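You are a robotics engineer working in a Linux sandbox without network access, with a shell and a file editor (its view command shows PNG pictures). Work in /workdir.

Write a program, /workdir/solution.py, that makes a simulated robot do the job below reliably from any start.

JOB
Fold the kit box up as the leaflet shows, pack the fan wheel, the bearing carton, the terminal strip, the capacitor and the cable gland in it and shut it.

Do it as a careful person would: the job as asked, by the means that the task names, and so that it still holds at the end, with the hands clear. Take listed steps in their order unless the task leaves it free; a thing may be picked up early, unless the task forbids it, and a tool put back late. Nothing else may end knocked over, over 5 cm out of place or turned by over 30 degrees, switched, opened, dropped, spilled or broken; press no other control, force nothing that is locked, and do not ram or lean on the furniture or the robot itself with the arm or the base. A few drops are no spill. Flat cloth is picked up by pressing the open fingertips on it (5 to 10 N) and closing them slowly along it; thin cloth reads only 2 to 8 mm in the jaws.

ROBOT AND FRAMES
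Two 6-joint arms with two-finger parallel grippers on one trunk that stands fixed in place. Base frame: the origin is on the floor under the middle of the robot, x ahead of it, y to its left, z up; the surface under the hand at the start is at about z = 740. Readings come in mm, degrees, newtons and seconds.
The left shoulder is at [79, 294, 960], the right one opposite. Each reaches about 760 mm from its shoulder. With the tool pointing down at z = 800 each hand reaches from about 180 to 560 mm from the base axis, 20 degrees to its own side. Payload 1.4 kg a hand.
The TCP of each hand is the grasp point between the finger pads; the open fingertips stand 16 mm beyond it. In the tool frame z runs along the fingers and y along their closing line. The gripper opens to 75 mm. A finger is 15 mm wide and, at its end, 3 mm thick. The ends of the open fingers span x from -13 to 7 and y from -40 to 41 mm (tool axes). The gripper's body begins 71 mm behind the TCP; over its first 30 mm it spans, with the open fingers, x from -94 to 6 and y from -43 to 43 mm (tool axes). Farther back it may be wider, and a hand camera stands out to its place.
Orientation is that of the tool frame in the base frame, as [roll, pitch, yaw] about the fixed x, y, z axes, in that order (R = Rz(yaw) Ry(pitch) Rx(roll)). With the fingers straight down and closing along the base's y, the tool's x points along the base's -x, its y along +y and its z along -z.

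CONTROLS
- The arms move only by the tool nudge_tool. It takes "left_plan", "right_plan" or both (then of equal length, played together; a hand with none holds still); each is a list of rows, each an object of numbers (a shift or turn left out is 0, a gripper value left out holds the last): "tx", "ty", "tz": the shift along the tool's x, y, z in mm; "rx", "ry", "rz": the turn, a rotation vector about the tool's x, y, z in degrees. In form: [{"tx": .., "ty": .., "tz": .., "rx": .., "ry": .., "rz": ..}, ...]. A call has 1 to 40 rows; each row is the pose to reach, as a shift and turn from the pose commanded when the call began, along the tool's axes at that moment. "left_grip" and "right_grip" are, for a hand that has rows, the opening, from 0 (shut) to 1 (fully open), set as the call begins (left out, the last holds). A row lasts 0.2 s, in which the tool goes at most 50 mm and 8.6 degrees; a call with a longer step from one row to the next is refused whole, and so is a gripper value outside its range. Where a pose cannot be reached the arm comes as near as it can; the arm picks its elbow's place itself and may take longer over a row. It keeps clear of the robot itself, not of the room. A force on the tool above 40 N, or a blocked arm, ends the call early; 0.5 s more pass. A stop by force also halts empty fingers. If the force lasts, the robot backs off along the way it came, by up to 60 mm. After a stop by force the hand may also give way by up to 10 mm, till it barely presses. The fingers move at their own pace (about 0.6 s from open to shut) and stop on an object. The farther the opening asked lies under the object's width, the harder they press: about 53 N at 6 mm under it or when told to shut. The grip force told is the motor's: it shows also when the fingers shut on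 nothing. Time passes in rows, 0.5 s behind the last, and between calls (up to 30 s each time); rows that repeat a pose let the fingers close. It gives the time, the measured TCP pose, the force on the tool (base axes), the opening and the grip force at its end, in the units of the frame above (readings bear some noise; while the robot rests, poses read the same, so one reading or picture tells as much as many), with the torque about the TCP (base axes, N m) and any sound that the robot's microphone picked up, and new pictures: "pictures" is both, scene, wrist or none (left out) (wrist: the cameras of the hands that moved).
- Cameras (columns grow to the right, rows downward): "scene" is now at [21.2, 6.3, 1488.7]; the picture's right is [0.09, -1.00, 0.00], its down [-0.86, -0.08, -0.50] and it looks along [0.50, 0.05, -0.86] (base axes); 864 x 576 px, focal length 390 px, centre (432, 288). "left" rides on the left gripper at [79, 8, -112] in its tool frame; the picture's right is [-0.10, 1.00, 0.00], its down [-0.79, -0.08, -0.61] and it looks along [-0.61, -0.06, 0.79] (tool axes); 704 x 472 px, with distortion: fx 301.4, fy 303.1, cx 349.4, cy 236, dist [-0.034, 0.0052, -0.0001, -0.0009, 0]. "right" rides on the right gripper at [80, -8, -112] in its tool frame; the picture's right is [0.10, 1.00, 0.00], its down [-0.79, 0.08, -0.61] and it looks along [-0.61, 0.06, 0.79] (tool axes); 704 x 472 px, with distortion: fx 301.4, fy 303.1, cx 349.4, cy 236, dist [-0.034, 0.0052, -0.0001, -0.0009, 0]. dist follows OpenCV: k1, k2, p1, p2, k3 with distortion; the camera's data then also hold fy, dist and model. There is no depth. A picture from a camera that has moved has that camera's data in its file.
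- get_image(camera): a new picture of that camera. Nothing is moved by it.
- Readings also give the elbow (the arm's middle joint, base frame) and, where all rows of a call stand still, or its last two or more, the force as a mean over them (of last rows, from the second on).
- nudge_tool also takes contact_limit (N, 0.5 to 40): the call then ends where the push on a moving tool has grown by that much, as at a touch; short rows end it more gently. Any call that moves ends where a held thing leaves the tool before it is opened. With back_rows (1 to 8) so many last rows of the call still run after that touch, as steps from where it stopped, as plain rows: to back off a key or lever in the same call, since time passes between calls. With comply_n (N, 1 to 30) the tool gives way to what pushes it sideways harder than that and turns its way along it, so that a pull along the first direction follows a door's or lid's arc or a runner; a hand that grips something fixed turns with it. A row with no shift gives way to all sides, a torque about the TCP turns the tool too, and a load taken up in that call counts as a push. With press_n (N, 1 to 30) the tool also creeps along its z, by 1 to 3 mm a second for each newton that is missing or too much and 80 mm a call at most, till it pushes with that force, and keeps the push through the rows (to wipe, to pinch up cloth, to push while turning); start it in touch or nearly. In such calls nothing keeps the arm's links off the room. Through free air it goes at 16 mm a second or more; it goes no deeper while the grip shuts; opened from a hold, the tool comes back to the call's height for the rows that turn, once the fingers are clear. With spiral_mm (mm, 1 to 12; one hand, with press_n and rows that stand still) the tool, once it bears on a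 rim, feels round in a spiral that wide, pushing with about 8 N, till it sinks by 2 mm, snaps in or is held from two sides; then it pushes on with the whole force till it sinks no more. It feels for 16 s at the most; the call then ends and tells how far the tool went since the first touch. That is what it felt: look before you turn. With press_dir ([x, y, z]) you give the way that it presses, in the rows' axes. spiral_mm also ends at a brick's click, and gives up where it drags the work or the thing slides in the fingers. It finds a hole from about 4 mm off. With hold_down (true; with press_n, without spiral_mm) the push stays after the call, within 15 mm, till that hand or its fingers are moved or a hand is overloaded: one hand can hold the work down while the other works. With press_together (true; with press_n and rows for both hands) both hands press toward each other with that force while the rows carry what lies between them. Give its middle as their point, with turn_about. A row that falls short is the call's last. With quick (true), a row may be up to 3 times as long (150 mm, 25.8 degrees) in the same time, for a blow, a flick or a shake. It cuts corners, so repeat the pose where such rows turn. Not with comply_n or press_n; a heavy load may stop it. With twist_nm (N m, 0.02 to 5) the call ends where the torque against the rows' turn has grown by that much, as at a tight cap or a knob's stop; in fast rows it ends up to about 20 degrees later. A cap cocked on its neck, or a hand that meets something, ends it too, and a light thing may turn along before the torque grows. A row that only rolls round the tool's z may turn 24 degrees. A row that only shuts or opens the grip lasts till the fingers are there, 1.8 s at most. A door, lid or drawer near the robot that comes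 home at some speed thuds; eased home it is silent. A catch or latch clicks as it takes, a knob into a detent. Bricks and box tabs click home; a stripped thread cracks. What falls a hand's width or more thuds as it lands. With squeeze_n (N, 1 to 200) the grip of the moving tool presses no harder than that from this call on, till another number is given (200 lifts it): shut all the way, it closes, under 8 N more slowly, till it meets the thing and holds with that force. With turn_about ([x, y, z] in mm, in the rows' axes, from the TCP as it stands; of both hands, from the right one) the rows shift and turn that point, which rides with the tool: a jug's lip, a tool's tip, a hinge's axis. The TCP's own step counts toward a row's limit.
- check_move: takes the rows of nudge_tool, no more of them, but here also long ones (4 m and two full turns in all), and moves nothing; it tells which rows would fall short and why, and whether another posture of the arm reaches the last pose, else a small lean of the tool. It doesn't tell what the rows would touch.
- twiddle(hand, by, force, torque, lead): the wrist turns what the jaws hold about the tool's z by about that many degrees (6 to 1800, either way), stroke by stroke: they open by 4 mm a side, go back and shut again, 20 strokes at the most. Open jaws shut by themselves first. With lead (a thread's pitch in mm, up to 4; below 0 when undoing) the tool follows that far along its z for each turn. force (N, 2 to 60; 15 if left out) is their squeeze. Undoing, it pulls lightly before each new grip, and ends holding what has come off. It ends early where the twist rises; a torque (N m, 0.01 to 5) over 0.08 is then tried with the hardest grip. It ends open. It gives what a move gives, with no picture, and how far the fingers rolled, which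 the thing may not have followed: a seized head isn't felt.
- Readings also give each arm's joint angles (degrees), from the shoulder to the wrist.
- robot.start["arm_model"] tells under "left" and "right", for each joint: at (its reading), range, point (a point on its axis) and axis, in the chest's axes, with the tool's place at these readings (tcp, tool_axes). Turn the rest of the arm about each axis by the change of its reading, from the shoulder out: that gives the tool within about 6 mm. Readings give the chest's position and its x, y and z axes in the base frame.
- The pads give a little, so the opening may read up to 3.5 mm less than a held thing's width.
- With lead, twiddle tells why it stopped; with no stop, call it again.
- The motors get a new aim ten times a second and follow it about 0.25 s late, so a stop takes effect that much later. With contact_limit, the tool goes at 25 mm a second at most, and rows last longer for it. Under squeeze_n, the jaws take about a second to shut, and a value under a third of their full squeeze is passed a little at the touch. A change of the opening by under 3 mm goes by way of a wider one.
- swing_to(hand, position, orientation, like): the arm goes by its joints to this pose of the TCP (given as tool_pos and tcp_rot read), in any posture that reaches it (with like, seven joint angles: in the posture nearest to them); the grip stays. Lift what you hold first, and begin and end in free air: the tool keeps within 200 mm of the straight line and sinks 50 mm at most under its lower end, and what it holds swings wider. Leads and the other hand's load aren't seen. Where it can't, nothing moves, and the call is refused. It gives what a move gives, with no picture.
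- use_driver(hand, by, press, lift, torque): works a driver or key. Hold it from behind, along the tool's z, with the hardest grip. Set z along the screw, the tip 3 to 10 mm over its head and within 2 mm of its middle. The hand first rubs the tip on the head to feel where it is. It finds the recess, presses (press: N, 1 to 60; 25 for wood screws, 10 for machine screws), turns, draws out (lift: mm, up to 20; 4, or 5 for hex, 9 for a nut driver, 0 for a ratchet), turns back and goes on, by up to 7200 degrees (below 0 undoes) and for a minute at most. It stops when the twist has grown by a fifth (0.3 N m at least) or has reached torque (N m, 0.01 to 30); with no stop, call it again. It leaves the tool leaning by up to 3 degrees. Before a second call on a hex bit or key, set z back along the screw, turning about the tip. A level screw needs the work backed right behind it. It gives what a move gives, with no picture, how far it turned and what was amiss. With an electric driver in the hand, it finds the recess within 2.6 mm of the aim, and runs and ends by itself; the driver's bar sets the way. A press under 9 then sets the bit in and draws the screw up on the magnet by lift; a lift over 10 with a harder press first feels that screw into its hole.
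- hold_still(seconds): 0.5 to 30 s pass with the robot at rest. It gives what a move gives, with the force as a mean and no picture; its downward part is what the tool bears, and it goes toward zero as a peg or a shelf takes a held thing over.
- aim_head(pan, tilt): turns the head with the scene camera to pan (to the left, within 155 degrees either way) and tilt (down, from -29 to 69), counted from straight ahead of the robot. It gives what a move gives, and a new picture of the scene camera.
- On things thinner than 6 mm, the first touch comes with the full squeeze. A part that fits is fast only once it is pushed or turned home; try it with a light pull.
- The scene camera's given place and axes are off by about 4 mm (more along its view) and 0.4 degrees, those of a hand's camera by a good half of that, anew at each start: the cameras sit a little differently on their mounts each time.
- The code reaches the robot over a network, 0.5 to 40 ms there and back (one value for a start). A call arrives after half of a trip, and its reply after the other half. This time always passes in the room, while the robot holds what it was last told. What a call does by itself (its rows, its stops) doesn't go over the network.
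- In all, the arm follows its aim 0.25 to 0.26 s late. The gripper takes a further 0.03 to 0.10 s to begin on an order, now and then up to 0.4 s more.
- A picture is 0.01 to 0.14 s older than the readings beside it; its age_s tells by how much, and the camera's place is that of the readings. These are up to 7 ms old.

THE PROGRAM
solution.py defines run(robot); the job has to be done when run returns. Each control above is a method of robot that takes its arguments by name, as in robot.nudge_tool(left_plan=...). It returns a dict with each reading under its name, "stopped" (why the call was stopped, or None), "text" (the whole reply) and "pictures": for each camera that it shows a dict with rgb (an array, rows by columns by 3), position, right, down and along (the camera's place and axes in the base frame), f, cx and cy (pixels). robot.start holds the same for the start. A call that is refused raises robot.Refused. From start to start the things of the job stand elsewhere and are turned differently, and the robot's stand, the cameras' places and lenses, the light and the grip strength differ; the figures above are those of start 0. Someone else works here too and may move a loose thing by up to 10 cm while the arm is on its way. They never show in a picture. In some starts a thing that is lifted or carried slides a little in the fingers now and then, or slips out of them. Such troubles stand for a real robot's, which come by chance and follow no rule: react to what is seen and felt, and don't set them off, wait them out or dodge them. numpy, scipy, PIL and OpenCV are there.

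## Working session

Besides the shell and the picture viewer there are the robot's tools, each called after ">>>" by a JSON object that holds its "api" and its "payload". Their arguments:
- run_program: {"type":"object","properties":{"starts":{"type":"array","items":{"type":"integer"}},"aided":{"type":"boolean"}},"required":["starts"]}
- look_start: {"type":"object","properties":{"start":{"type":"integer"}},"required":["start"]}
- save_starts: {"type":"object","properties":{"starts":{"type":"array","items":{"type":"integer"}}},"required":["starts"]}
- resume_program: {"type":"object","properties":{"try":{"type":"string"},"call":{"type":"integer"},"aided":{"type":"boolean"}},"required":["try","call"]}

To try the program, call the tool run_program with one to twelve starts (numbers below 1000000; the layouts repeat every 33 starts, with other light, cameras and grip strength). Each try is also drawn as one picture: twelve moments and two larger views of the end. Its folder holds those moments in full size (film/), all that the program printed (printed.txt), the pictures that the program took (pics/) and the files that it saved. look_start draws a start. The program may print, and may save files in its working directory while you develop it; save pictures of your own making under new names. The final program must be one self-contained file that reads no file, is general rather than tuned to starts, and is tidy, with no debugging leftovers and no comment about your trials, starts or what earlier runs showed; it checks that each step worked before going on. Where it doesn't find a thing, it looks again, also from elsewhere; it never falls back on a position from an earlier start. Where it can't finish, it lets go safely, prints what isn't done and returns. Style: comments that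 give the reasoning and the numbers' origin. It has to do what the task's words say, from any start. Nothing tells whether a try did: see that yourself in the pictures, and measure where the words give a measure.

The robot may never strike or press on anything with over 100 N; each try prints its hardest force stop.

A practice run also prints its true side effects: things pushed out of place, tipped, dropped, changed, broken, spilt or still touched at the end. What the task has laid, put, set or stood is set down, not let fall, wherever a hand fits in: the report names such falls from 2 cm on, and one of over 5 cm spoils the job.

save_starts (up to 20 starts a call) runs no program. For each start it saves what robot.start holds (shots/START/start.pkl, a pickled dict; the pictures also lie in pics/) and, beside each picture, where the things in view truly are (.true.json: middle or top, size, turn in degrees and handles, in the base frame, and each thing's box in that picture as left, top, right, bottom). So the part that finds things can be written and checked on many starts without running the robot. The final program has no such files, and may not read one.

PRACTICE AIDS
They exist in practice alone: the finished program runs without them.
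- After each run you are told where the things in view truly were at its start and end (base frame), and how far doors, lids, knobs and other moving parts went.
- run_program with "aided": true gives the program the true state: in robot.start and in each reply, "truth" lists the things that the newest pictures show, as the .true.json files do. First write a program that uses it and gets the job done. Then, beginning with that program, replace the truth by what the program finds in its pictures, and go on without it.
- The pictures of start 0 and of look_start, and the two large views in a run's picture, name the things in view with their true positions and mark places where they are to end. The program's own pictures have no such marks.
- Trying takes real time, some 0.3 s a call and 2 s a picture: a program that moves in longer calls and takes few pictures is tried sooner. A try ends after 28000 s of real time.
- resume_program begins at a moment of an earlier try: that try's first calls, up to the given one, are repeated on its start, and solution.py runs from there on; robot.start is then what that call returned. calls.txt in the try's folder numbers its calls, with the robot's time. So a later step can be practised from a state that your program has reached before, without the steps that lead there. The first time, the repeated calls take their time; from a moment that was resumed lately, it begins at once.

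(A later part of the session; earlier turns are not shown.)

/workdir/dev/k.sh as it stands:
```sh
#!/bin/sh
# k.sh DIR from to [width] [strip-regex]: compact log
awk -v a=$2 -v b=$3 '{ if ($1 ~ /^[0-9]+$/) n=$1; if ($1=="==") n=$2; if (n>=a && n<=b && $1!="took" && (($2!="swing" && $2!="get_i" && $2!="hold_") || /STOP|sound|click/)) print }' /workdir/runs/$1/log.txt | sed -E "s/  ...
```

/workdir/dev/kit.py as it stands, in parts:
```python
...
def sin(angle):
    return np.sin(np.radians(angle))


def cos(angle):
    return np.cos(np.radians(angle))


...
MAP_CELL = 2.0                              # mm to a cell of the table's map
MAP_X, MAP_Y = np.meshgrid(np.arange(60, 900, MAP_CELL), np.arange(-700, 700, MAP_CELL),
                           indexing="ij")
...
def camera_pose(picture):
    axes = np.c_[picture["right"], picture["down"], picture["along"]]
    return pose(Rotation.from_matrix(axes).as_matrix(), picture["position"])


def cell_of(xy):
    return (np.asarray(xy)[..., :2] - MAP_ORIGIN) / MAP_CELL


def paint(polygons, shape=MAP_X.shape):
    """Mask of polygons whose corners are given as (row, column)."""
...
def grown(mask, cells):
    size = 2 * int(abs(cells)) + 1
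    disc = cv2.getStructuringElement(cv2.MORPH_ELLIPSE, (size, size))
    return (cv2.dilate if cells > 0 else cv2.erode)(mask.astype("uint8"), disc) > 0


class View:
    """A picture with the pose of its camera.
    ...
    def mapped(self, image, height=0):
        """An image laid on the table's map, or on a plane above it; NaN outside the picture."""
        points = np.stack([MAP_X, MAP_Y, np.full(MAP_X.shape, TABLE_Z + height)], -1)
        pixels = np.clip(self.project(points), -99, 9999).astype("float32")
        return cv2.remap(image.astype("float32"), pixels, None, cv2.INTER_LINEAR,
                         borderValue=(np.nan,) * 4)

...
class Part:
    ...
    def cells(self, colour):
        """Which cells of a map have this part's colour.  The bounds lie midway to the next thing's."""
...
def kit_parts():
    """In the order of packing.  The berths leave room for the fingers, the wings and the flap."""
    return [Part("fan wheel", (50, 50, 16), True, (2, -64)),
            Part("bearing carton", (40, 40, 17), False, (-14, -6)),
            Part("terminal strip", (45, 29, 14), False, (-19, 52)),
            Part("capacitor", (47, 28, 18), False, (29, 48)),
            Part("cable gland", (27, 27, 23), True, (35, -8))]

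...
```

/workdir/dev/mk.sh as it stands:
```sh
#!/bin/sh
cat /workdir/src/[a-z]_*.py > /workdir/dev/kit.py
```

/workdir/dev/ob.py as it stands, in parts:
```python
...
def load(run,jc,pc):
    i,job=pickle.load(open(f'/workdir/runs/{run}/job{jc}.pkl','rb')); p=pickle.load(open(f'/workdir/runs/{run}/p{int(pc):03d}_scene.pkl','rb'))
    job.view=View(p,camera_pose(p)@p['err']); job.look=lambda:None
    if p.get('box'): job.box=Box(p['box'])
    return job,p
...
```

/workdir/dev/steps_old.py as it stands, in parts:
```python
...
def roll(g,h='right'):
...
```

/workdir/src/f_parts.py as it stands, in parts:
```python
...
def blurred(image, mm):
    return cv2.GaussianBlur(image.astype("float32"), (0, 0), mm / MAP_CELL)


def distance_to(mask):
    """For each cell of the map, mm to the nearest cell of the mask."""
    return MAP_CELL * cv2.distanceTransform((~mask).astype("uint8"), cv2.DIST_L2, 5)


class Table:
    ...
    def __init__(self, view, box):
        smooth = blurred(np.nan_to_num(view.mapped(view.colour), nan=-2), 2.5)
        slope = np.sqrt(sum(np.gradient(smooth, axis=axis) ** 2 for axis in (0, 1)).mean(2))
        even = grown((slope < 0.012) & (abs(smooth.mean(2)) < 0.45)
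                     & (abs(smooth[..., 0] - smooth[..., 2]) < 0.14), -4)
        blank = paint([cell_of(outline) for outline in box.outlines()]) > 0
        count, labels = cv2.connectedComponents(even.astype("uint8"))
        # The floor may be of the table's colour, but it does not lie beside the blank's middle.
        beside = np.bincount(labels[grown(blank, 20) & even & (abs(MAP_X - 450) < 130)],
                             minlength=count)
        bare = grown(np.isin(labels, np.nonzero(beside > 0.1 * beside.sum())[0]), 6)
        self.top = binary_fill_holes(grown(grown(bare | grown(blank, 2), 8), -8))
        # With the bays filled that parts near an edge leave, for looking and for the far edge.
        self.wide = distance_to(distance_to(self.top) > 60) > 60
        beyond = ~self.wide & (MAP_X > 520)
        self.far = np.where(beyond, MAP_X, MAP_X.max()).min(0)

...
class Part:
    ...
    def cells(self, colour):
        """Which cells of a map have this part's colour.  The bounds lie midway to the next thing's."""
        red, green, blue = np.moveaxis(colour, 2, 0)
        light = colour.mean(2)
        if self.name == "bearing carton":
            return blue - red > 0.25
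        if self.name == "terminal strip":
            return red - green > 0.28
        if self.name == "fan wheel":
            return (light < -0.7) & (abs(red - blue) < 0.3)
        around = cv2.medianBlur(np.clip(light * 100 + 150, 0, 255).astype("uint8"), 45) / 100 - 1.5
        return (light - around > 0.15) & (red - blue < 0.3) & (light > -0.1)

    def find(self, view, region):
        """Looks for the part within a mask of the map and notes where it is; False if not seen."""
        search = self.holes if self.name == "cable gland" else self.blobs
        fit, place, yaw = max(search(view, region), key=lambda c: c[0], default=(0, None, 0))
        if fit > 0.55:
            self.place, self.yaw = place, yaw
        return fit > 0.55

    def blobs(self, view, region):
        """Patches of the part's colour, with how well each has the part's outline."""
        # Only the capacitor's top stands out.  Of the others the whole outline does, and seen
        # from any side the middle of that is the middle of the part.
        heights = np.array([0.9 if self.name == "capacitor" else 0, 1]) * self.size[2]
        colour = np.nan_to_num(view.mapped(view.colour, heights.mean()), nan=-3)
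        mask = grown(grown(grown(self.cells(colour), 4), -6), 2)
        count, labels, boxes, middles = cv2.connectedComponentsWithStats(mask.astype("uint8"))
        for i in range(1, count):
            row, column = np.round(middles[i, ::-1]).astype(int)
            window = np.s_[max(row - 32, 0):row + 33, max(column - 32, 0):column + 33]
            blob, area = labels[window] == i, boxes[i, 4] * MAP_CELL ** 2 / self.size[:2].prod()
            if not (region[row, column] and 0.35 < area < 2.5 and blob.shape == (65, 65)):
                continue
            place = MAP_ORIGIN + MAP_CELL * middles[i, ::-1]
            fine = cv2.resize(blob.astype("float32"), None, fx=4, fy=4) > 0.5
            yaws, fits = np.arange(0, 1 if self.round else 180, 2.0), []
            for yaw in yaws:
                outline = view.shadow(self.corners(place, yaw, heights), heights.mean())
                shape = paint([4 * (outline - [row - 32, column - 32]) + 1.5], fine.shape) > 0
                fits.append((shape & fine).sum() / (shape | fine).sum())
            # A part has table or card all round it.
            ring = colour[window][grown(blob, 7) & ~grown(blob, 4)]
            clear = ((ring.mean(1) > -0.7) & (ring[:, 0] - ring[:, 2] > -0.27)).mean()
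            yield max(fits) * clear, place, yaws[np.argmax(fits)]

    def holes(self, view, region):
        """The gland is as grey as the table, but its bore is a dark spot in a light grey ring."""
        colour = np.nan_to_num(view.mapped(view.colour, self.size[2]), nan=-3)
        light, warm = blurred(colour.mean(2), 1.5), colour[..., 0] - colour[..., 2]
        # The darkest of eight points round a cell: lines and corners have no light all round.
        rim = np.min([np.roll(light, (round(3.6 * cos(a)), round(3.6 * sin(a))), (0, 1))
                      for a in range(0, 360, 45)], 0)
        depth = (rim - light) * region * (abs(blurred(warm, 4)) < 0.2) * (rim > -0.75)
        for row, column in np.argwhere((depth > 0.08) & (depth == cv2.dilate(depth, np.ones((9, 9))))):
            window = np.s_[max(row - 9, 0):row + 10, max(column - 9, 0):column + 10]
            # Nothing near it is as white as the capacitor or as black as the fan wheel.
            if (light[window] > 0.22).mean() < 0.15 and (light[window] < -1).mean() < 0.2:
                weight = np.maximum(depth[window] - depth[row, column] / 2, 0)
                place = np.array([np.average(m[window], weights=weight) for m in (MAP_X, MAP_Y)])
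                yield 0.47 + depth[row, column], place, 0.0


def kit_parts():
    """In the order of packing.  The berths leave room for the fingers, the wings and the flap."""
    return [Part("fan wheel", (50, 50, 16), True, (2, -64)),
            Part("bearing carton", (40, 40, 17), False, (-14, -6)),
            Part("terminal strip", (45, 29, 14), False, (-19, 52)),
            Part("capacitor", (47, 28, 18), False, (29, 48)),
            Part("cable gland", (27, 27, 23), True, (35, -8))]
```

View /workdir/runs/086_start11/film.png

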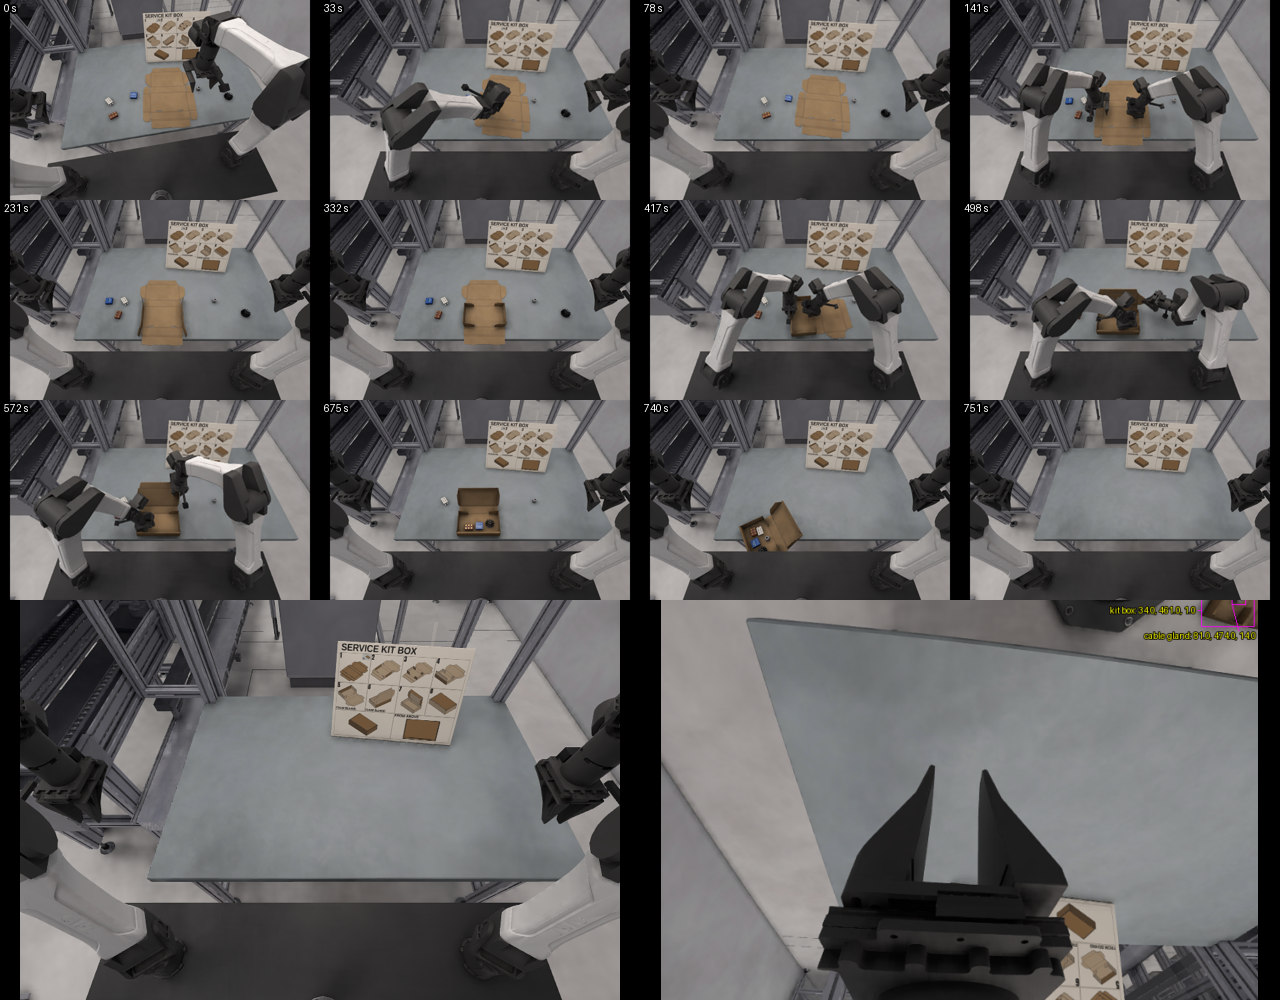

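```bash
cd /workdir; cat runs/086_start*/log.txt | grep OBS | grep -o "ag[0-9.]*" | sort | uniq -c | awk '{printf "%s:%s ",$2,$1}'; echo; grep -H -B1 "out of reach\|STOP" runs/086_start{3,6,11,12}/log.txt | grep -v OBS | grep "reach\|STOP" | sed 's/runs.086_start//; s/.log.txt//; s/approached as far as the arm can//' | cut -c1-260; echo; sh dev/k.sh 086_start6 374 392 200 | tail -12; echo; grep -h "out of reach" runs/086_start{10,22}/log.txt | cut -c1-280 | awk 'NR==1||NR==5'
```

```text
ag0.15:2 ag0.16:1 ag0.18:2 ag0.19:1 ag0.24:1 ag0.26:1 ag0.27:1 ag0.29:5 ag0.71:1 ag0.82:1 ag0.83:6 ag0.84:4 ag0.85:3 ag0.86:25 ag0.87:15 ag0.88:12 ag0.89:12 ag0.90:26 ag0.91:21 ag0.92:17 ag0.93:22 ag0.94:19 ag0.95:16 ag0.96:11 ag0.97:27 ag0.98:37 ag0.99:13 
3:252 nudge tip_over_wall:1238 |l aim[14 -112 78] got[11.5 -112.2 78.1] rot[0 -2 0] F[4 1 3] jaw2.2 left hand out of reach, : row 11 (row 11: the arm would meet the other arm; short by 3.0 mm and 2.0 degrees)
3:257 nudge let_go:1574 |l aim[15 -112 123] got[12.7 -111.6 109.3] rot[0 0 0] F[-1 0 1] jaw16.2 left hand out of reach, : row 3 (row 3: the arm would meet the other arm; short by 9.0 mm and 0.0 degrees)
3:258 nudge let_go:1574 |l aim[13 -112 164] got[12.6 -111.6 109.6] rot[0 0 0] F[-1 0 1] jaw16.2 left hand out of reach, : row 1 (row 1: the arm would meet the other arm; short by 18.0 mm and 0.0 degrees)
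3:382 nudge achieve:1582 |l aim[367 56 805] got[355. 194.6 776.9] rot[0 0 0] F[0 0 0] jaw0.1 STOP stopped in row 9 (left hand): the held thing left the tool; the commanded pose is now the measured one
6:107 nudge slide_box:1098 |l aim[-93 -171 3] got[-102.5 -167. 2.8] rot[0 2 0] F[3 -4 -10] jaw0.0 |r aim[80 9 3] got[72.8 8.7 2.3] rot[0 2 1] F[-4 2 -9] jaw0.0 left hand out of reach, : row 25 (row 25: the arm would meet the robot's body; short by 4.0 mm and 0
6:382 nudge fold_wing:1374 |r aim[71 -90 120] got[64.9 -93. 121.7] rot[-2 2 6] F[2 5 0] jaw2.0 right hand out of reach, : row 22 (row 22: the arm would meet the other arm; short by 2.0 mm and 4.0 degrees)
6:389 nudge let_go:1574 |r aim[45 -71 155] got[63.3 -94.2 122.4] rot[0 0 0] F[0 0 0] jaw16.1 right hand out of reach, : row 1 (row 1: the arm would meet the other arm; short by 15.0 mm and 0.0 degrees)
11:246 nudge tip_over_wall:1238 |l aim[14 -113 78] got[12.5 -113.7 79.3] rot[0 -3 0] F[5 2 2] jaw1.8 left hand out of reach, : row 11 (row 11: the arm would meet the other arm; short by 3.0 mm and 2.0 degrees)
11:251 nudge let_go:1574 |l aim[16 -114 124] got[12.7 -111.7 114.9] rot[0 1 0] F[1 0 1] jaw16.0 left hand out of reach, : row 3 (row 3: the arm would meet the other arm; short by 5.0 mm and 0.0 degrees)
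11:252 nudge let_go:1574 |l aim[13 -112 170] got[13. -111.6 115. ] rot[-2 3 0] F[1 0 0] jaw16.0 left hand out of reach, : row 1 (row 1: the arm would meet the other arm; short by 18.0 mm and 1.0 degrees)
12:337 nudge fold_wing:1374 |r aim[71 -90 120] got[65. -92. 121.1] rot[-2 2 6] F[2 3 1] jaw2.0 right hand out of reach, : row 22 (row 22: the arm would meet the other arm; short by 2.0 mm and 3.0 degrees)

376 hold_down:1071 |l aim[-25 62 12] got[-23.6 63.5 14.6] F[1 0 0] jaw11.7
377 hold_down:1072 |l aim[-25 62 3] got[-34.5 70.8 -0.1] rot[2 2 0] F[1 2 -24] jaw11.7
379 pinch:1328 |r aim[140 -158 147] got[139.4 -156 147.4] F[1 1 0] jaw49.9
380 pinch:1329 |r aim[136 -127 101] got[137.1 -127.4 105.2] F[-1 0 0] jaw49.9
381 pinch:1330 |r aim[136 -127 101] got[133.2 -125.6 105.7] F[1 0 -3] jaw2.0
382 fold_wing:1374 |r aim[71 -90 120] got[64.9 -93 121.7] rot[-2 2 6] F[2 5 0] jaw2.0 right hand out of reach, : row 22 (row 22: the arm would meet the other arm; short by 2.0 mm and 4.0 degrees)
384 let_go:1568 |l aim[-36 70 1] got[-31.2 66.2 6.3] F[-1 0 -1] jaw25.8
386 let_go:1568 |r aim[64 -94 122] got[63.5 -94.2 122.3] F[0 1 -1] jaw16.1
387 let_go:1574 |l aim[-34 90 41] got[-34.1 90 38.7] F[-1 1 2] jaw26.0
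388 let_go:1574 |l aim[-34 90 96] got[-34.1 90.8 95 ] F[0 1 0] jaw26.0
389 let_go:1574 |r aim[45 -71 155] got[63.3 -94.2 122.4] F[0 0 0] jaw16.1 right hand out of reach, : row 1 (row 1: the arm would meet the other arm; short by 15.0 mm and 0.0 degrees)
390 let_go:1574 |r aim[63 -94 177] got[61.8 -95.1 173.7] F[1 0 1] jaw16.1

71 nudge take:1703 |r aim[215 101 749] got[214.3 101.8 773.4] rot[0 0 0] F[1 1 -1] jaw55.8 right hand out of reach, approached as far as the arm can: row 3 (row 3: the arm would meet the robot's body; short by 9.0 mm and 0.0 degrees)
129 nudge slide_box:1096 |l aim[-91 15 12] got[-92.9 14.7 42.8] rot[0 0 0] F[1 0 0] jaw0.1 left hand out of reach, approached as far as the arm can: row 3 (row 3: the arm would meet the robot's body; short by 28.0 mm and 0.0 degrees)
```

```bash
cd /workdir; python - <<'E'
import pickle,cv2,numpy as np,glob
ims=[]
for s,n,crop in ((4,-1,(200,180,330)),(1,-1,(430,250,330)),(10,-1,(220,250,330)),(22,-1,(250,200,400)),(9,-1,(290,220,300)),(6,-1,(290,200,330))):
    f=sorted(glob.glob(f'/workdir/runs/086_start{s}/p*_scene.pkl'))[n]; im=pickle.load(open(f,'rb'))['rgb'][:,:,::-1]; x,y,w=crop
    im=cv2.resize(im[y:y+w*2//3,x:x+w],(480,320),interpolation=cv2.INTER_CUBIC); im=(255*(im/255)**.8).astype('uint8'); cv2.putText(im,f'{s} '+f[-14:-10],(4,18),0,.6,(0,0,255),2); ims.append(im)
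cv2.imwrite('/workdir/pics/a.png',np.vstack([np.hstack(ims[:3]),np.hstack(ims[3:])]))
E
```

```text
(no output)
```

View /workdir/pics/a.png

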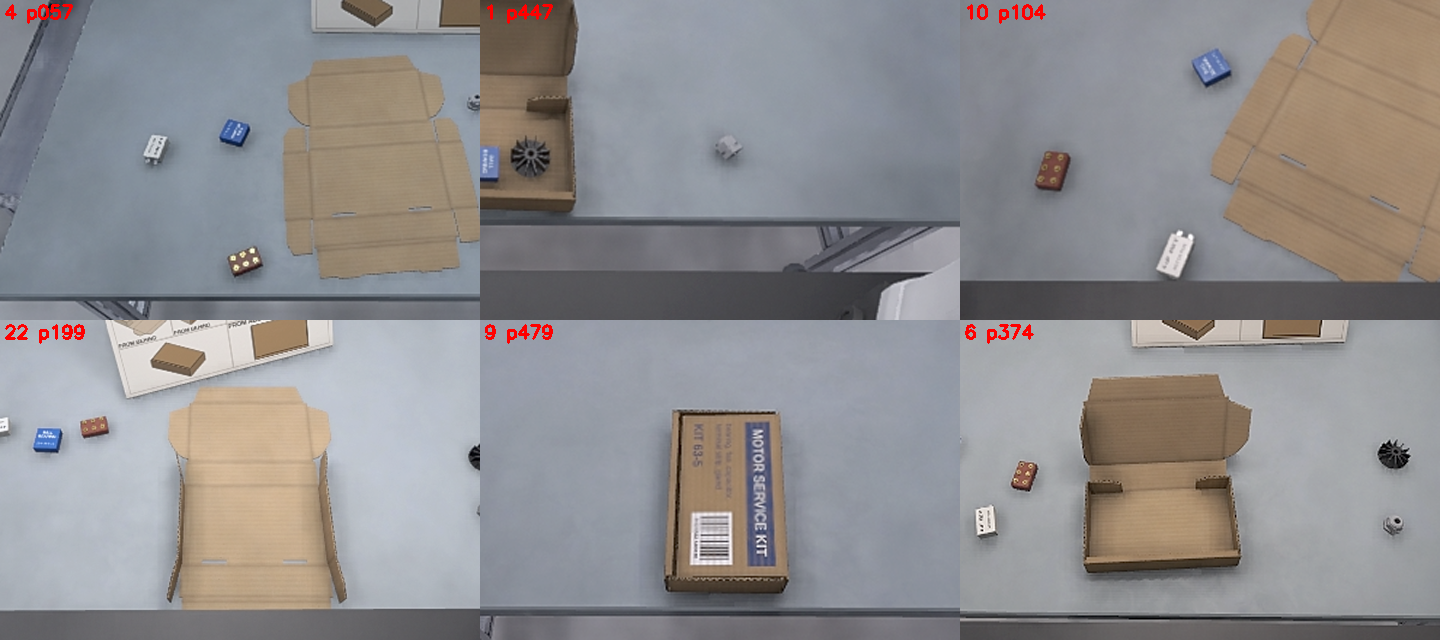

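```bash
cd /workdir; sh dev/k.sh 086_start1 396 420 120 | grep -v OBS | cut -c1-120 | head -14; cat > dev/fp.py <<'E'
"""part finder vs truth over the scene pictures of runs: fp.py glob [every]"""
import sys,glob,pickle,warnings; sys.path.insert(0,'/workdir/dev'); warnings.filterwarnings('ignore')
from harness import *
pat=sys.argv[1]; every=int(sys.argv[2]) if len(sys.argv)>2 else 6; only=sys.argv[3] if len(sys.argv)>3 else ''
fits={}
for d in sorted(glob.glob('/workdir/runs/'+pat)):
    js=sorted(glob.glob(d+'/job*.pkl'),key=lambda p:int(p.split('job')[-1][:-4])); job=pickle.load(open(js[-1],'rb'))[1]
    if job.table is None: continue
    fs=[f for f in sorted(glob.glob(d+'/p*_scene.pkl'))]; keep=[]
    obs=set(); prev=None
    for l in open(d+'/log.txt'):
        if 'OBS' in l and prev and prev[1]=='get_i': obs.add(int(prev[0]))
        prev=l.split()
    fs=[f for f in fs if int(f[-13:-10]) in obs][2:]
    for f in fs[::every]:
        p=pickle.load(open(f,'rb')); v=View(p,camera_pose(p)@p['err']); T={t['name']:t for t in p['truth']}
        if 'kit box' not in T or T['kit box']['centre'][2]<700: continue
        if any(t.get('now',0)>80 for n,t in T.items() if n=='kit box back wall'): continue
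        for part in kit_parts():
            if part.name not in T or only not in part.name: continue
            search=part.holes if part.name=='cable gland' else part.blobs
            c=sorted(search(v,job.table.wide),key=lambda c:-c[0]); t=np.array(T[part.name]['centre'][:2])
            good=[x for x in c if np.linalg.norm(x[1]-t)<25]; bad=[x for x in c if np.linalg.norm(x[1]-t)>=25]
            g=good[0][0] if good else 0; b=bad[0][0] if bad else 0; fits.setdefault(part.name,[]).append((g,b))
            if g<0.6 or b>g-0.08: print(d[-11:],f[-14:-10],part.name,'good %.2f bad %.2f'%(g,b),t,T[part.name]['centre'][2],bad[0][1] if bad else '')
for k,v in fits.items(): v=np.array(v); print(k,len(v),'good',np.percentile(v[:,0],[0,5,50]).round(2).tolist(),'bad',np.percentile(v[:,1],[50,95,100]).round(2).tolist())
E
time python dev/fp.py '086_*' 6 | tail -40; grep -rh "check_move" runs/*/calls.txt | head -2
```

```text
== 396 pack the cable gland
398 take:1702 |r aim[330 -347 790] got[333.4 -347.1 791.2] F[0 0 -1] jaw55.3
399 take:1703 |r aim[330 -347 745] got[331.3 -347.6 746.3] F[-1 0 -1] jaw55.3
400 take:1704 |r aim[330 -347 745] got[330.5 -346.9 745.2] F[0 0 -1] jaw25.8
401 achieve:1582 |r aim[378 -4 805] got[340.3 -248.6 777.6] rot[0 0 -41] F[0 -1 0] jaw0.0 STOP stopped in row 10 (right 
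403 let_go:1568 |r aim[340 -249 778] got[340.4 -248.6 777.3] F[0 0 0] jaw14.1
404 let_go:1574 |r aim[340 -249 823] got[338.3 -249.5 819.2] F[-1 -1 0] jaw14.1
405 let_go:1574 |r aim[340 -249 878] got[338.4 -250.1 875 ] F[0 0 0] jaw14.1
409 take:1702 |l aim[389 459 790] got[388.6 461.3 792.3] F[-1 0 0] jaw55.4
410 take:1703 |l aim[389 459 745] got[390.4 460.5 747.2] F[0 0 0] jaw55.4
411 take:1704 |l aim[389 459 745] got[388.8 460.9 745.9] F[0 -1 0] jaw0.0
413 let_go:1568 |l aim[389 461 746] got[388.4 460.8 745.8] F[0 1 -1] jaw14.0
414 let_go:1574 |l aim[389 461 791] got[388.4 459.8 786.9] F[1 1 1] jaw14.0
415 let_go:1574 |l aim[389 461 846] got[387.6 458.8 843.6] F[-1 -2 0] jaw14.0
/086_start1 p407 cable gland good 0.60 bad 0.69 [ 338. -302.] 754.0 [389.5 458.6]
086_start11 p401 fan wheel good 0.39 bad 0.00 [323. -39.] 752.0 
086_start11 p401 bearing carton good 0.35 bad 0.00 [382. -27.] 751.0 
086_start11 p401 terminal strip good 0.49 bad 0.58 [439. -34.] 754.0 [ 553.8 -211.9]
086_start12 p418 terminal strip good 0.59 bad 0.36 [322.  55.] 754.0 [416.7 -80.8]
/086_start3 p418 bearing carton good 0.59 bad 0.00 [382. -22.] 751.0 
/086_start3 p418 terminal strip good 0.51 bad 0.28 [436. -19.] 754.0 [499.4 -47.7]
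/086_start4 p057 terminal strip good 0.00 bad 0.00 [300. 138.] 751.0 
/086_start5 p419 terminal strip good 0.33 bad 0.49 [315.  62.] 754.0 [412.8 -82.9]
/086_start7 p423 terminal strip good 0.48 bad 0.39 [313.  61.] 754.0 [410.8 -79.2]
/086_start9 p423 terminal strip good 0.34 bad 0.48 [317.  64.] 754.0 [408.8 -76.2]
fan wheel 48 good [0.39, 0.68, 0.81] bad [0.0, 0.26, 0.34]
bearing carton 48 good [0.35, 0.63, 0.94] bad [0.0, 0.0, 0.0]
terminal strip 48 good [0.0, 0.39, 0.81] bad [0.0, 0.46, 0.58]
capacitor 48 good [0.63, 0.78, 0.85] bad [0.29, 0.48, 0.57]
cable gland 48 good [0.6, 0.94, 1.4] bad [0.64, 0.75, 0.78]
120 272.5 s check_move
real	0m28.944s
user	0m28.087s
sys	0m1.476s
```

```bash
cd /workdir; cat > dev/pc.py <<'E'
import sys,glob,pickle,warnings; sys.path.insert(0,'/workdir/dev'); warnings.filterwarnings('ignore')
from harness import *
ims=[]
for s,n,name in ((4,57,'terminal strip'),(5,419,'terminal strip'),(9,423,'terminal strip'),(7,423,'terminal strip'),(3,418,'terminal strip'),(1,407,'cable gland'),(1,57,'cable gland'),(5,419,'cable gland')):
    p=pickle.load(open(f'/workdir/runs/086_start{s}/p{n:03d}_scene.pkl','rb')); v=View(p,camera_pose(p)@p['err']); t=[t for t in p['truth'] if t['name']==name][0]['centre']
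    c=np.nan_to_num(v.mapped(v.colour,7),nan=-3); r,q=cell_of(t).astype(int); w=c[r-24:r+24,q-24:q+24][::-1,::-1]; R,G,B=np.moveaxis(w,2,0)
    g=lambda a,k: np.repeat(np.clip(128+a*k,0,255)[...,None],3,2)
    col=[np.clip(np.exp(w[...,::-1])*150,0,255),g(R-G,300),g((R-G)-.5*(G-B),300),g(((R-G)-.5*(G-B)>0.15)*1.,100)]
    ims.append(cv2.resize(np.vstack(col).astype('uint8'),None,fx=3.5,fy=3.5,interpolation=cv2.INTER_NEAREST))
cv2.imwrite('/workdir/pics/a.png',np.hstack(ims))
E
python dev/pc.py; grep -l check_move runs/*/calls.txt | head -3; grep -rn "check_move" dev/*.py | head -3 | cut -c1-220
```

```text
runs/030_start3/calls.txt
```

View /workdir/pics/a.png

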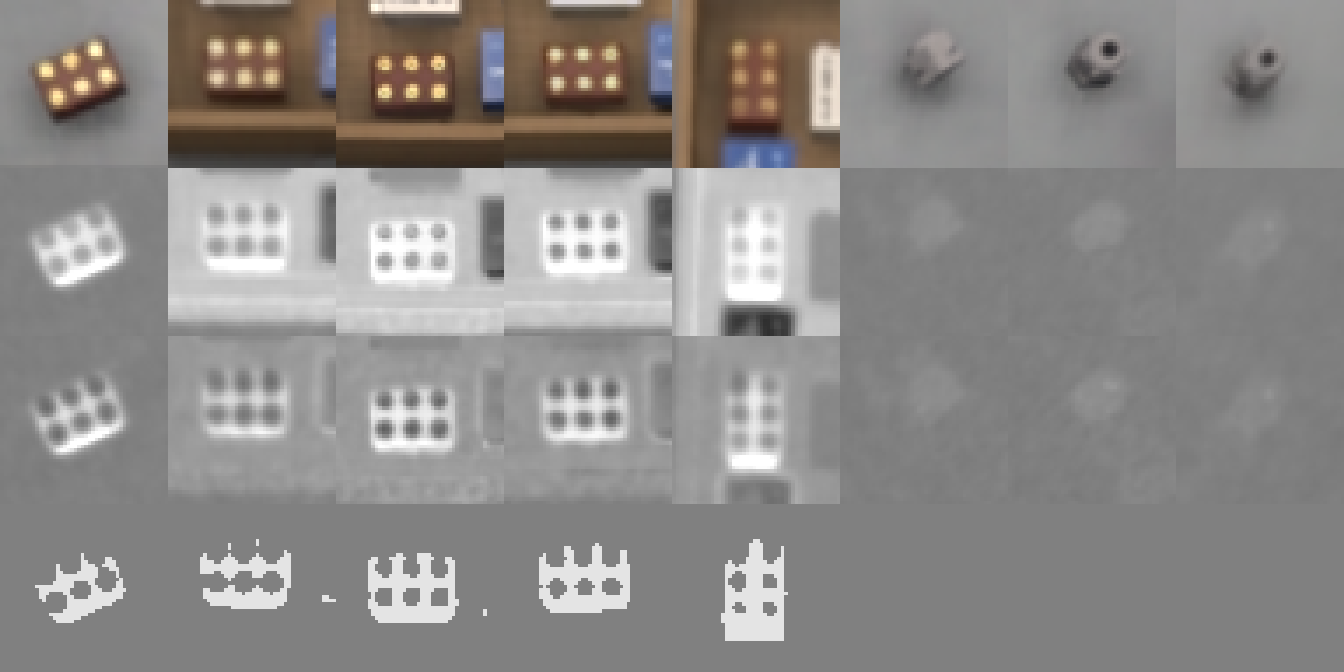

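```bash
cd /workdir; python - <<'E'
p='src/f_parts.py'; s=open(p).read()
s=s.replace("            return red - green > 0.28\n","            return (red - green) - (green - blue) / 2 > 0.11    # 0 on card, in light or shade\n")
s=s.replace('''        around = cv2.medianBlur(np.clip(light * 100 + 150, 0, 255).astype("uint8"), 45) / 100 - 1.5
        return (light - around > 0.15)''','''        return (light - surroundings(light) > 0.15)''')
s=s.replace('''def distance_to(mask):''','''def surroundings(image):
    """The median of a map of log colours over 90 mm, in which no part is left."""
    return cv2.medianBlur(np.clip(image * 100 + 150.5, 0, 255).astype("uint8"), 45) / 100 - 1.5


def peaks(image, least):
    """Each local maximum of a map above a bound: its value, the cells round it and its place."""
    image = image.astype("float32")
    for row, column in np.argwhere((image > least) & (image == cv2.dilate(image, np.ones((9, 9))))):
        window = np.s_[max(row - 9, 0):row + 10, max(column - 9, 0):column + 10]
        weight = np.maximum(image[window] - image[row, column] / 2, 0)
        yield image[row, column], window, np.array([np.average(axis[window], weights=weight)
                                                    for axis in (MAP_X, MAP_Y)])


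def circle_round(image, mm):
    """For each cell of a map, the values at eight points on a circle round it."""
    return np.array([np.roll(image, np.round(mm / MAP_CELL * np.array([cos(a), sin(a)])).astype(int),
                             (0, 1)) for a in range(0, 360, 45)])


def distance_to(mask):''')
s=s.replace('''            clear = ((ring.mean(1) > -0.7) & (ring[:, 0] - ring[:, 2] > -0.27)).mean()
            yield max(fits) * clear, place, yaws[np.argmax(fits)]''','''            warm = ring[:, 0] - ring[:, 2]
            clear = ((warm > 0.3) | ((ring.mean(1) > -0.7) & (warm > -0.27))).mean()
            yield max(fits) * min(clear / 0.85, 1), place, yaws[np.argmax(fits)]''')
old=s[s.index("    def holes(self, view, region):"):s.index("def kit_parts")]
new='''    def holes(self, view, region):
        """The gland is as grey as the table, but its bore is a dark spot in a light grey ring.
        Lying on its side it shows only as a small grey lump, which counts for less."""
        colour = np.nan_to_num(view.mapped(view.colour, self.size[2]), nan=-3)
        light, warm = blurred(colour.mean(2), 1.5), colour[..., 0] - colour[..., 2]
        rim = circle_round(light, 7.2).min(0)       # lines and corners have no light all round
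        grey = region * (abs(blurred(warm, 4)) < 0.2)
        for depth, window, place in peaks((rim - light) * grey * (rim > -0.75), 0.08):
            # Nothing near it is as white as the capacitor or as black as the fan wheel.
            if (light[window] > 0.22).mean() < 0.15 and (light[window] < -1).mean() < 0.2:
                yield 0.22 + depth, place, 0.0
        colour = np.nan_to_num(view.mapped(view.colour, self.size[2] / 2), nan=-3)
        odd = colour - surroundings(colour)
        odd = blurred(np.abs(odd.mean(2)) + 2 * np.abs(odd[..., 0] - odd[..., 2]), 4)
        light, warm = colour.mean(2), colour[..., 0] - colour[..., 2]
        lump = circle_round(odd, 5).min(0) - np.sort(circle_round(odd, 27), 0)[-2]
        for height, window, place in peaks(lump * region * (abs(blurred(warm, 3)) < 0.25), 0.05):
            if (light[window] > 0.22).mean() < 0.15 and (light[window] < -1).mean() < 0.2:
                yield -height, place, 0.0


'''
s=s.replace(old,new)
open(p,'w').write(s)
E
sh dev/mk.sh; cat > dev/fg.py <<'E'
import sys,glob,pickle,warnings,json; sys.path.insert(0,'/workdir/dev'); warnings.filterwarnings('ignore')
from harness import *
def one(tag,v,region,t):
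    c=list(kit_parts()[4].holes(v,region)); f=lambda L:max(L,default=0); near=lambda x:np.linalg.norm(x[1]-t[:2])<25
    gl=[x for x in c if x[0]<0 and near(x)]; bl=[x for x in c if x[0]<0 and not near(x)]
    print(tag,'bore %.2f/%.2f lump %.2f/%.2f'%(f(x[0]-.22 for x in c if x[0]>0 and near(x)),f(x[0]-.22 for x in c if x[0]>0 and not near(x)),f(-x[0] for x in gl),f(-x[0] for x in bl)),t,min(gl,key=lambda x:x[0])[1]-t[:2] if gl else '',min(bl,key=lambda x:x[0])[1] if bl else '')
for d in sorted(glob.glob('/workdir/runs/086*')):
    js=sorted(glob.glob(d+'/job*.pkl'),key=lambda p:int(p.split('job')[-1][:-4])); job=pickle.load(open(js[-1],'rb'))[1]
    ns=[57]+[int(l.split()[1]) for l in open(d+'/log.txt') if l.startswith('==') and 'turn the lid' in l]+([407] if d.endswith('t1') else [])
    for n in ns:
        p=pickle.load(open(f'{d}/p{n:03d}_scene.pkl','rb')); v=View(p,camera_pose(p)@p['err']); T={t['name']:t for t in p['truth']}
        if 'cable gland' in T: one(d[-7:]+' %d'%n,v,job.table.wide,np.array(T['cable gland']['centre']))
E
python dev/fg.py; python dev/fp.py '086_*' 4 'r' | tail -12
```

```text
_start1 57 bore 0.93/0.21 lump 0.42/0.49 [ 318. -344.  751.] [2.3 1.6] [ 635.2 -117.5]
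_start1 407 bore 0.13/0.22 lump 0.31/0.85 [ 338. -302.  754.] [0.1 0.2] [324.3  -2.7]
start10 57 bore 1.05/0.25 lump 0.38/0.61 [ 281. -354.  751.] [-5.8 -5.9] [ 200.4 -225.6]
start11 57 bore 1.05/0.28 lump 0.39/0.37 [ 486. -327.  751.] [-13.4  -4.3] [556.4 -20.3]
start11 393 bore 1.04/0.14 lump 0.73/1.03 [369.   3. 754.] [ 2.7 -6. ] [314.8   3.7]
start12 57 bore 0.54/0.12 lump 0.44/0.54 [ 385. -179.  751.] [-9.4  3.7] [255.9 -73.4]
start12 429 bore 0.63/0.00 lump 0.64/0.28 [379.  -8. 754.] [6.5 4.4] [ 259.9 -557.7]
start15 57 bore 1.00/0.14 lump 0.40/0.53 [ 234. -422.  751.] [-14.9   0.8] [196.2 -39.8]
start15 421 bore 0.72/0.14 lump 0.67/0.85 [382.   1. 754.] [-0.9 -3.8] [330.6  -5. ]
start22 57 bore 0.98/0.28 lump 0.39/0.56 [ 335. -437.  751.] [-20.1   7.6] [ 186.2 -240.9]
_start3 57 bore 0.46/0.09 lump 0.42/0.30 [ 660. -314.  751.] [-17.8  -1.7] [ 246.2 -610.8]
_start3 410 bore 0.51/0.09 lump 0.60/0.31 [381.  -1. 754.] [-0.9 -0.4] [ 246.4 -611.1]
_start4 57 bore 0.73/0.31 lump 0.42/0.31 [ 604. -252.  751.] [-10.3   1.3] [ 576.1 -189.5]
_start5 57 bore 0.65/0.16 lump 0.39/0.43 [ 332. -219.  751.] [-5.1  2.9] [592.   89.2]
_start5 430 bore 0.63/0.00 lump 0.44/0.85 [370.  -4. 754.] [9.6 1.7] [320.9   6.4]
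_start6 57 bore 1.29/0.21 lump 0.44/0.46 [ 345. -333.  751.] [-3.5  2.8] [221.4 -65.2]
_start7 57 bore 1.03/0.26 lump 0.43/0.76 [ 361. -310.  751.] [-9.2  0.9] [332.7 629.3]
_start7 434 bore 0.90/0.25 lump 0.50/0.76 [370.  -1. 754.] [ 6.1 -0.4] [332.6 629.1]
_start9 57 bore 1.13/0.14 lump 0.40/0.44 [ 299. -374.  751.] [-14.6   5.3] [ 412.6 -271.4]
_start9 423 bore 1.03/0.16 lump 0.75/0.98 [377.   3. 754.] [-1.4  1.3] [316.8   7.5]
/086_start3 p418 terminal strip good 0.56 bad 0.34 [436. -19.] 754.0 [500.2 -57.4]
/086_start4 p057 terminal strip good 0.00 bad 0.00 [300. 138.] 751.0 
/086_start5 p419 terminal strip good 0.59 bad 0.47 [315.  62.] 754.0 [413.3 -85.7]
/086_start7 p458 capacitor good 0.37 bad 0.60 [337. 139.] 752.0 [430.4 137.4]
/086_start9 p423 terminal strip good 0.00 bad 0.63 [317.  64.] 754.0 [ 562.3 -101.6]
bearing carton 70 good [0.73, 0.8, 0.95] bad [0.0, 0.0, 0.0]
terminal strip 70 good [0.0, 0.6, 0.92] bad [0.0, 0.58, 0.76]
capacitor 70 good [0.37, 0.83, 0.86] bad [0.36, 0.66, 0.69]
```

```bash
cd /workdir; cat > dev/pc.py <<'E'
import sys,glob,pickle,warnings; sys.path.insert(0,'/workdir/dev'); warnings.filterwarnings('ignore')
from harness import *
ims=[]
for s,n in ((4,57),(9,423),(5,419)):
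    d=f'/workdir/runs/086_start{s}'; job=pickle.load(open(d+'/job57.pkl','rb'))[1]
    p=pickle.load(open(d+f'/p{n:03d}_scene.pkl','rb')); v=View(p,camera_pose(p)@p['err']); part=kit_parts()[2]
    c=np.nan_to_num(v.mapped(v.colour,7),nan=-3); im=np.clip(np.exp(c[...,::-1])*150,0,255).astype('uint8'); cells=part.cells(c); m=grown(grown(grown(cells,4),-6),2)
    im[~job.table.wide]//=2; im[m&~grown(m,-1)]=(0,255,0); im[cells]=(255,0,255)
    ims.append(cv2.resize(im[70:290,230:470][::-1,::-1],None,fx=2,fy=2,interpolation=cv2.INTER_NEAREST))
cv2.imwrite('/workdir/pics/a.png',np.hstack(ims))
E
python dev/pc.py
```

```text
(no output)
```

View /workdir/pics/a.png

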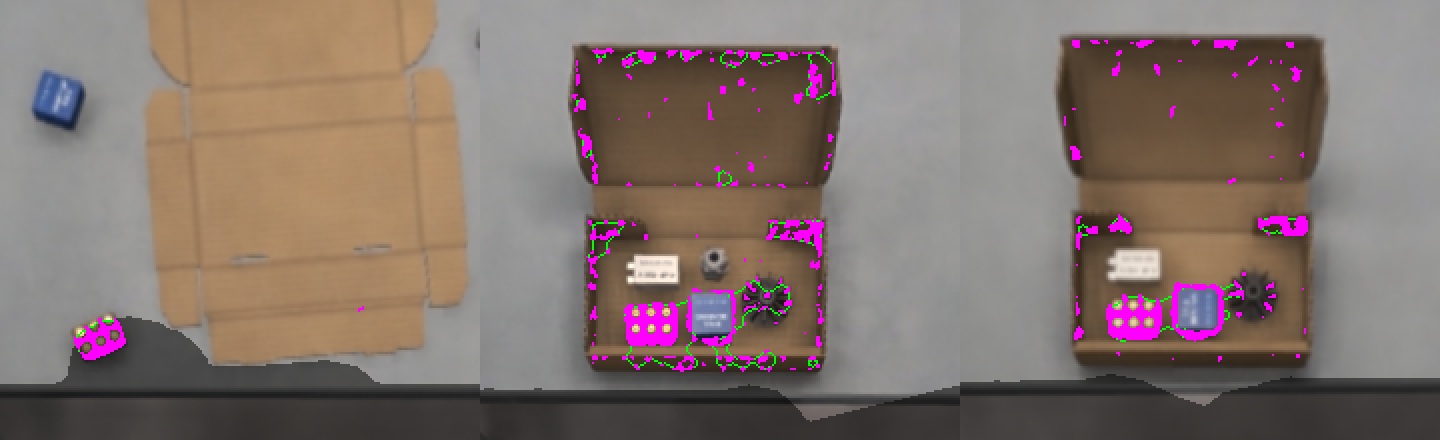

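```bash
cd /workdir; python - <<'E'
p='src/f_parts.py'; s=open(p).read()
s=s.replace("            return (red - green) - (green - blue) / 2 > 0.11    # 0 on card, in light or shade\n",
"""            redness = red - green - (green - blue) / 2          # 0 on card, in light or shade
            return (redness > 0.1) & (blurred(redness, 4) > 0.07) & (blurred(light, 4) > -0.9)
""")
s=s.replace('''        self.wide = distance_to(distance_to(self.top) > 60) > 60
''','''        self.wide = distance_to(distance_to(self.top) > 60) > 60
        self.wide |= (paint([np.argwhere(self.top)]) > 0) & (MAP_X < 480)
''')
old=s[s.index("    def holes(self, view, region):"):s.index("def kit_parts")]
new='''    def bores(self, view, region):
        """The gland is as grey as the table, but its bore is a dark spot in a light grey ring."""
        colour = np.nan_to_num(view.mapped(view.colour, self.size[2]), nan=-3)
        light, warm = blurred(colour.mean(2), 1.5), colour[..., 0] - colour[..., 2]
        rim = circle_round(light, 7.2).min(0)       # lines and corners have no light all round
        depth = (rim - light) * region * (abs(blurred(warm, 4)) < 0.2) * (rim > -0.75)
        for value, window, place in peaks(depth, 0.1):
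            if greyish(colour[window]):
                yield 0.18 + value, place, 0.0      # bores are over 0.45 deep, other spots under 0.3

    def lumps(self, view, region):
        """Fallen on its side, the gland shows only as a grey lump near where it was last."""
        colour = np.nan_to_num(view.mapped(view.colour), nan=-3)
        odd = colour - surroundings(colour)
        odd = blurred(abs(odd.mean(2)) + 2 * abs(odd[..., 0] - odd[..., 2]), 4)
        lump = circle_round(odd, 5).min(0) - np.sort(circle_round(odd, 27), 0)[-2]
        grey = blurred(abs(colour[..., 0] - colour[..., 2]), 3) < 0.27
        for value, window, place in peaks(lump * region * grey, 0.1):
            if greyish(colour[window]):
                yield 0.5 + min(value, 0.3) - np.linalg.norm(place - self.place) / 900, place, 0.0


'''
s=s.replace(old,new)
s=s.replace('''        search = self.holes if self.name == "cable gland" else self.blobs
        fit, place, yaw = max(search(view, region), key=lambda c: c[0], default=(0, None, 0))
        if fit > 0.55:
            self.place, self.yaw = place, yaw
        return fit > 0.55
''','''        searches = [self.blobs]
        if self.name == "cable gland":
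            searches = [self.bores] + [self.lumps] * (self.place is not None)
        for search in searches:
            fit, place, yaw = max(search(view, region), key=lambda c: c[0], default=(0, None, 0))
            if fit > 0.55:
                self.place, self.yaw = place, yaw
                return True
        return False
''')
s=s.replace('''def distance_to(mask):''','''def greyish(colour):
    """Whether a patch has little of the capacitor's white, the fan's black or the carton's blue."""
    light = colour.mean(2)
    return ((light > 0.22).mean() < 0.15 and (light < -1).mean() < 0.2
            and (colour[..., 2] - colour[..., 0] > 0.25).mean() < 0.15)


def distance_to(mask):''')
open(p,'w').write(s)
p='dev/fp.py'; s=open(p).read()
s=s.replace("part.holes","part.bores").replace("    if job.table is None: continue\n","    if job.table is None: continue\n    job.table.wide|=(paint([np.argwhere(job.table.top)])>0)&(MAP_X<480)\n").replace("b>g-0.08:","b>min(g-0.08,0.55):")
open(p,'w').write(s)
p='dev/fg.py'; s=open(p).read()
i=s.index("def one"); j=s.index("for d in")
s=s[:i]+'''def one(tag,v,region,t):
    g=kit_parts()[4]; g.place=t[:2]+[30,40]; c=sorted(g.lumps(v,region),key=lambda x:-x[0])[:2]; print(tag,*['%.2f %s'%(x[0],x[1]-t[:2]) for x in c])
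'''+s[j:]
open(p,'w').write(s)
E
sh dev/mk.sh; python dev/fg.py | paste - -; python dev/fp.py '086_*' 4 | tail -32
```

```text
_start1 57 0.75 [ 6.8 -3.6] 0.56 [-39.2 248.1]	_start1 407 0.74 [ 4.9 -4.7]
start10 57 0.73 [ -2.2 -11.4] 0.68 [134.4  61.4]	start11 57 0.78 [48.6 44.5] 0.73 [-6.3 -9.4]
start11 393 0.74 [ 7.9 -5.8] -0.19 [ 521.5 -534.5]	start12 57 0.74 [-4.   0.8] 0.73 [75.9 84.4]
start12 429 0.76 [12.2  4.3] 0.53 [  83.3 -103.6]	start15 57 0.73 [-11.7  -5.4] 0.65 [-40.9 115.9]
start15 421 0.74 [ 4.7 -3.7]	start22 57 0.73 [-15.7   0.7] 0.66 [112.7 136.8]
_start3 57 0.73 [-8.2 -6.5] 0.57 [-75.7 189.5]	_start3 410 0.75 [ 4.7 -0.3] 0.38 [229.  117.6]
_start4 57 0.74 [-1.7 -2.6] 0.74 [-19.3  59.6]	_start5 57 0.74 [-0.6 -0.4] 0.66 [156.6  70.5]
_start5 430 0.75 [15.3  1.7] 0.06 [-101.6 -613.9]	_start6 57 0.74 [ 1.1 -2.1] 0.70 [103.9  91.9]
_start7 57 0.74 [-4.3 -4. ] 0.69 [122.6  18.6]	_start7 434 0.75 [11.4 -0.5] 0.39 [-169.3  349.9]
_start9 57 0.74 [-10.8  -0.2] 0.68 [119.7  98.6]	_start9 423 0.75 [3.9 1.3] 0.37 [-125.  -122.5]
/086_start1 p407 capacitor good 0.92 bad 0.59 [357.  59.] 752.0 [328.5   4. ]
/086_start1 p407 cable gland good 0.31 bad 0.40 [ 338. -302.] 754.0 [389.5 458.6]
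/086_start1 p447 terminal strip good 0.00 bad 0.54 [310.  59.] 754.0 [383.8 -21.3]
/086_start1 p447 capacitor good 0.90 bad 0.60 [357.  59.] 752.0 [328.3   4. ]
/086_start1 p447 cable gland good 0.35 bad 0.39 [ 338. -302.] 754.0 [388.5 458.6]
086_start11 p180 capacitor good 0.87 bad 0.58 [483. 223.] 749.0 [ 259.  -147.8]
086_start11 p302 terminal strip good 0.92 bad 0.58 [391. 247.] 751.0 [459.1 -65. ]
086_start11 p360 terminal strip good 0.94 bad 0.76 [391. 247.] 751.0 [514.4 -72.8]
086_start11 p360 capacitor good 0.85 bad 0.66 [483. 223.] 749.0 [318.2   6.3]
086_start11 p401 terminal strip good 0.00 bad 0.37 [439. -34.] 754.0 [333.5  -8.1]
086_start11 p401 capacitor good 0.90 bad 0.59 [434. -65.] 752.0 [ 510.1 -154.9]
086_start12 p418 terminal strip good 0.51 bad 0.48 [322.  55.] 754.0 [481.1 -67.2]
086_start15 p399 capacitor good 0.83 bad 0.58 [417. 241.] 749.0 [326.4   3.3]
/086_start3 p377 terminal strip good 0.46 bad 0.00 [324.  59.] 754.0 
/086_start3 p377 capacitor good 0.86 bad 0.65 [379. 235.] 749.0 [322.    7.2]
/086_start3 p418 terminal strip good 0.00 bad 0.00 [436. -19.] 754.0 
/086_start5 p358 terminal strip good 0.90 bad 0.57 [557. 233.] 751.0 [525.4 -78.8]
/086_start5 p419 terminal strip good 0.00 bad 0.70 [315.  62.] 754.0 [536.7 -75.6]
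/086_start6 p057 capacitor good 0.83 bad 0.66 [340. 281.] 749.0 [215.5 -67.1]
/086_start6 p229 capacitor good 0.83 bad 0.66 [340. 281.] 749.0 [217.3 -70.8]
/086_start6 p356 capacitor good 0.84 bad 0.60 [340. 281.] 749.0 [ 425.9 -626.6]
/086_start7 p423 terminal strip good 0.60 bad 0.00 [313.  61.] 754.0 
/086_start7 p458 capacitor good 0.37 bad 0.60 [337. 139.] 752.0 [430.4 137.4]
/086_start9 p232 terminal strip good 0.89 bad 0.58 [565. 196.] 751.0 [503.8   0.9]
/086_start9 p297 terminal strip good 0.81 bad 0.57 [565. 196.] 751.0 [590.7 -73. ]
/086_start9 p423 terminal strip good 0.00 bad 0.70 [317.  64.] 754.0 [456.9 -68.7]
/086_start9 p423 capacitor good 0.89 bad 0.69 [368.  63.] 752.0 [323.  10.]
fan wheel 70 good [0.66, 0.73, 0.81] bad [0.0, 0.4, 0.47]
bearing carton 70 good [0.73, 0.8, 0.95] bad [0.0, 0.0, 0.0]
terminal strip 70 good [0.0, 0.0, 0.92] bad [0.0, 0.67, 0.84]
capacitor 70 good [0.37, 0.83, 0.86] bad [0.38, 0.66, 0.69]
cable gland 70 good [0.31, 0.64, 1.11] bad [0.37, 0.49, 0.52]
```

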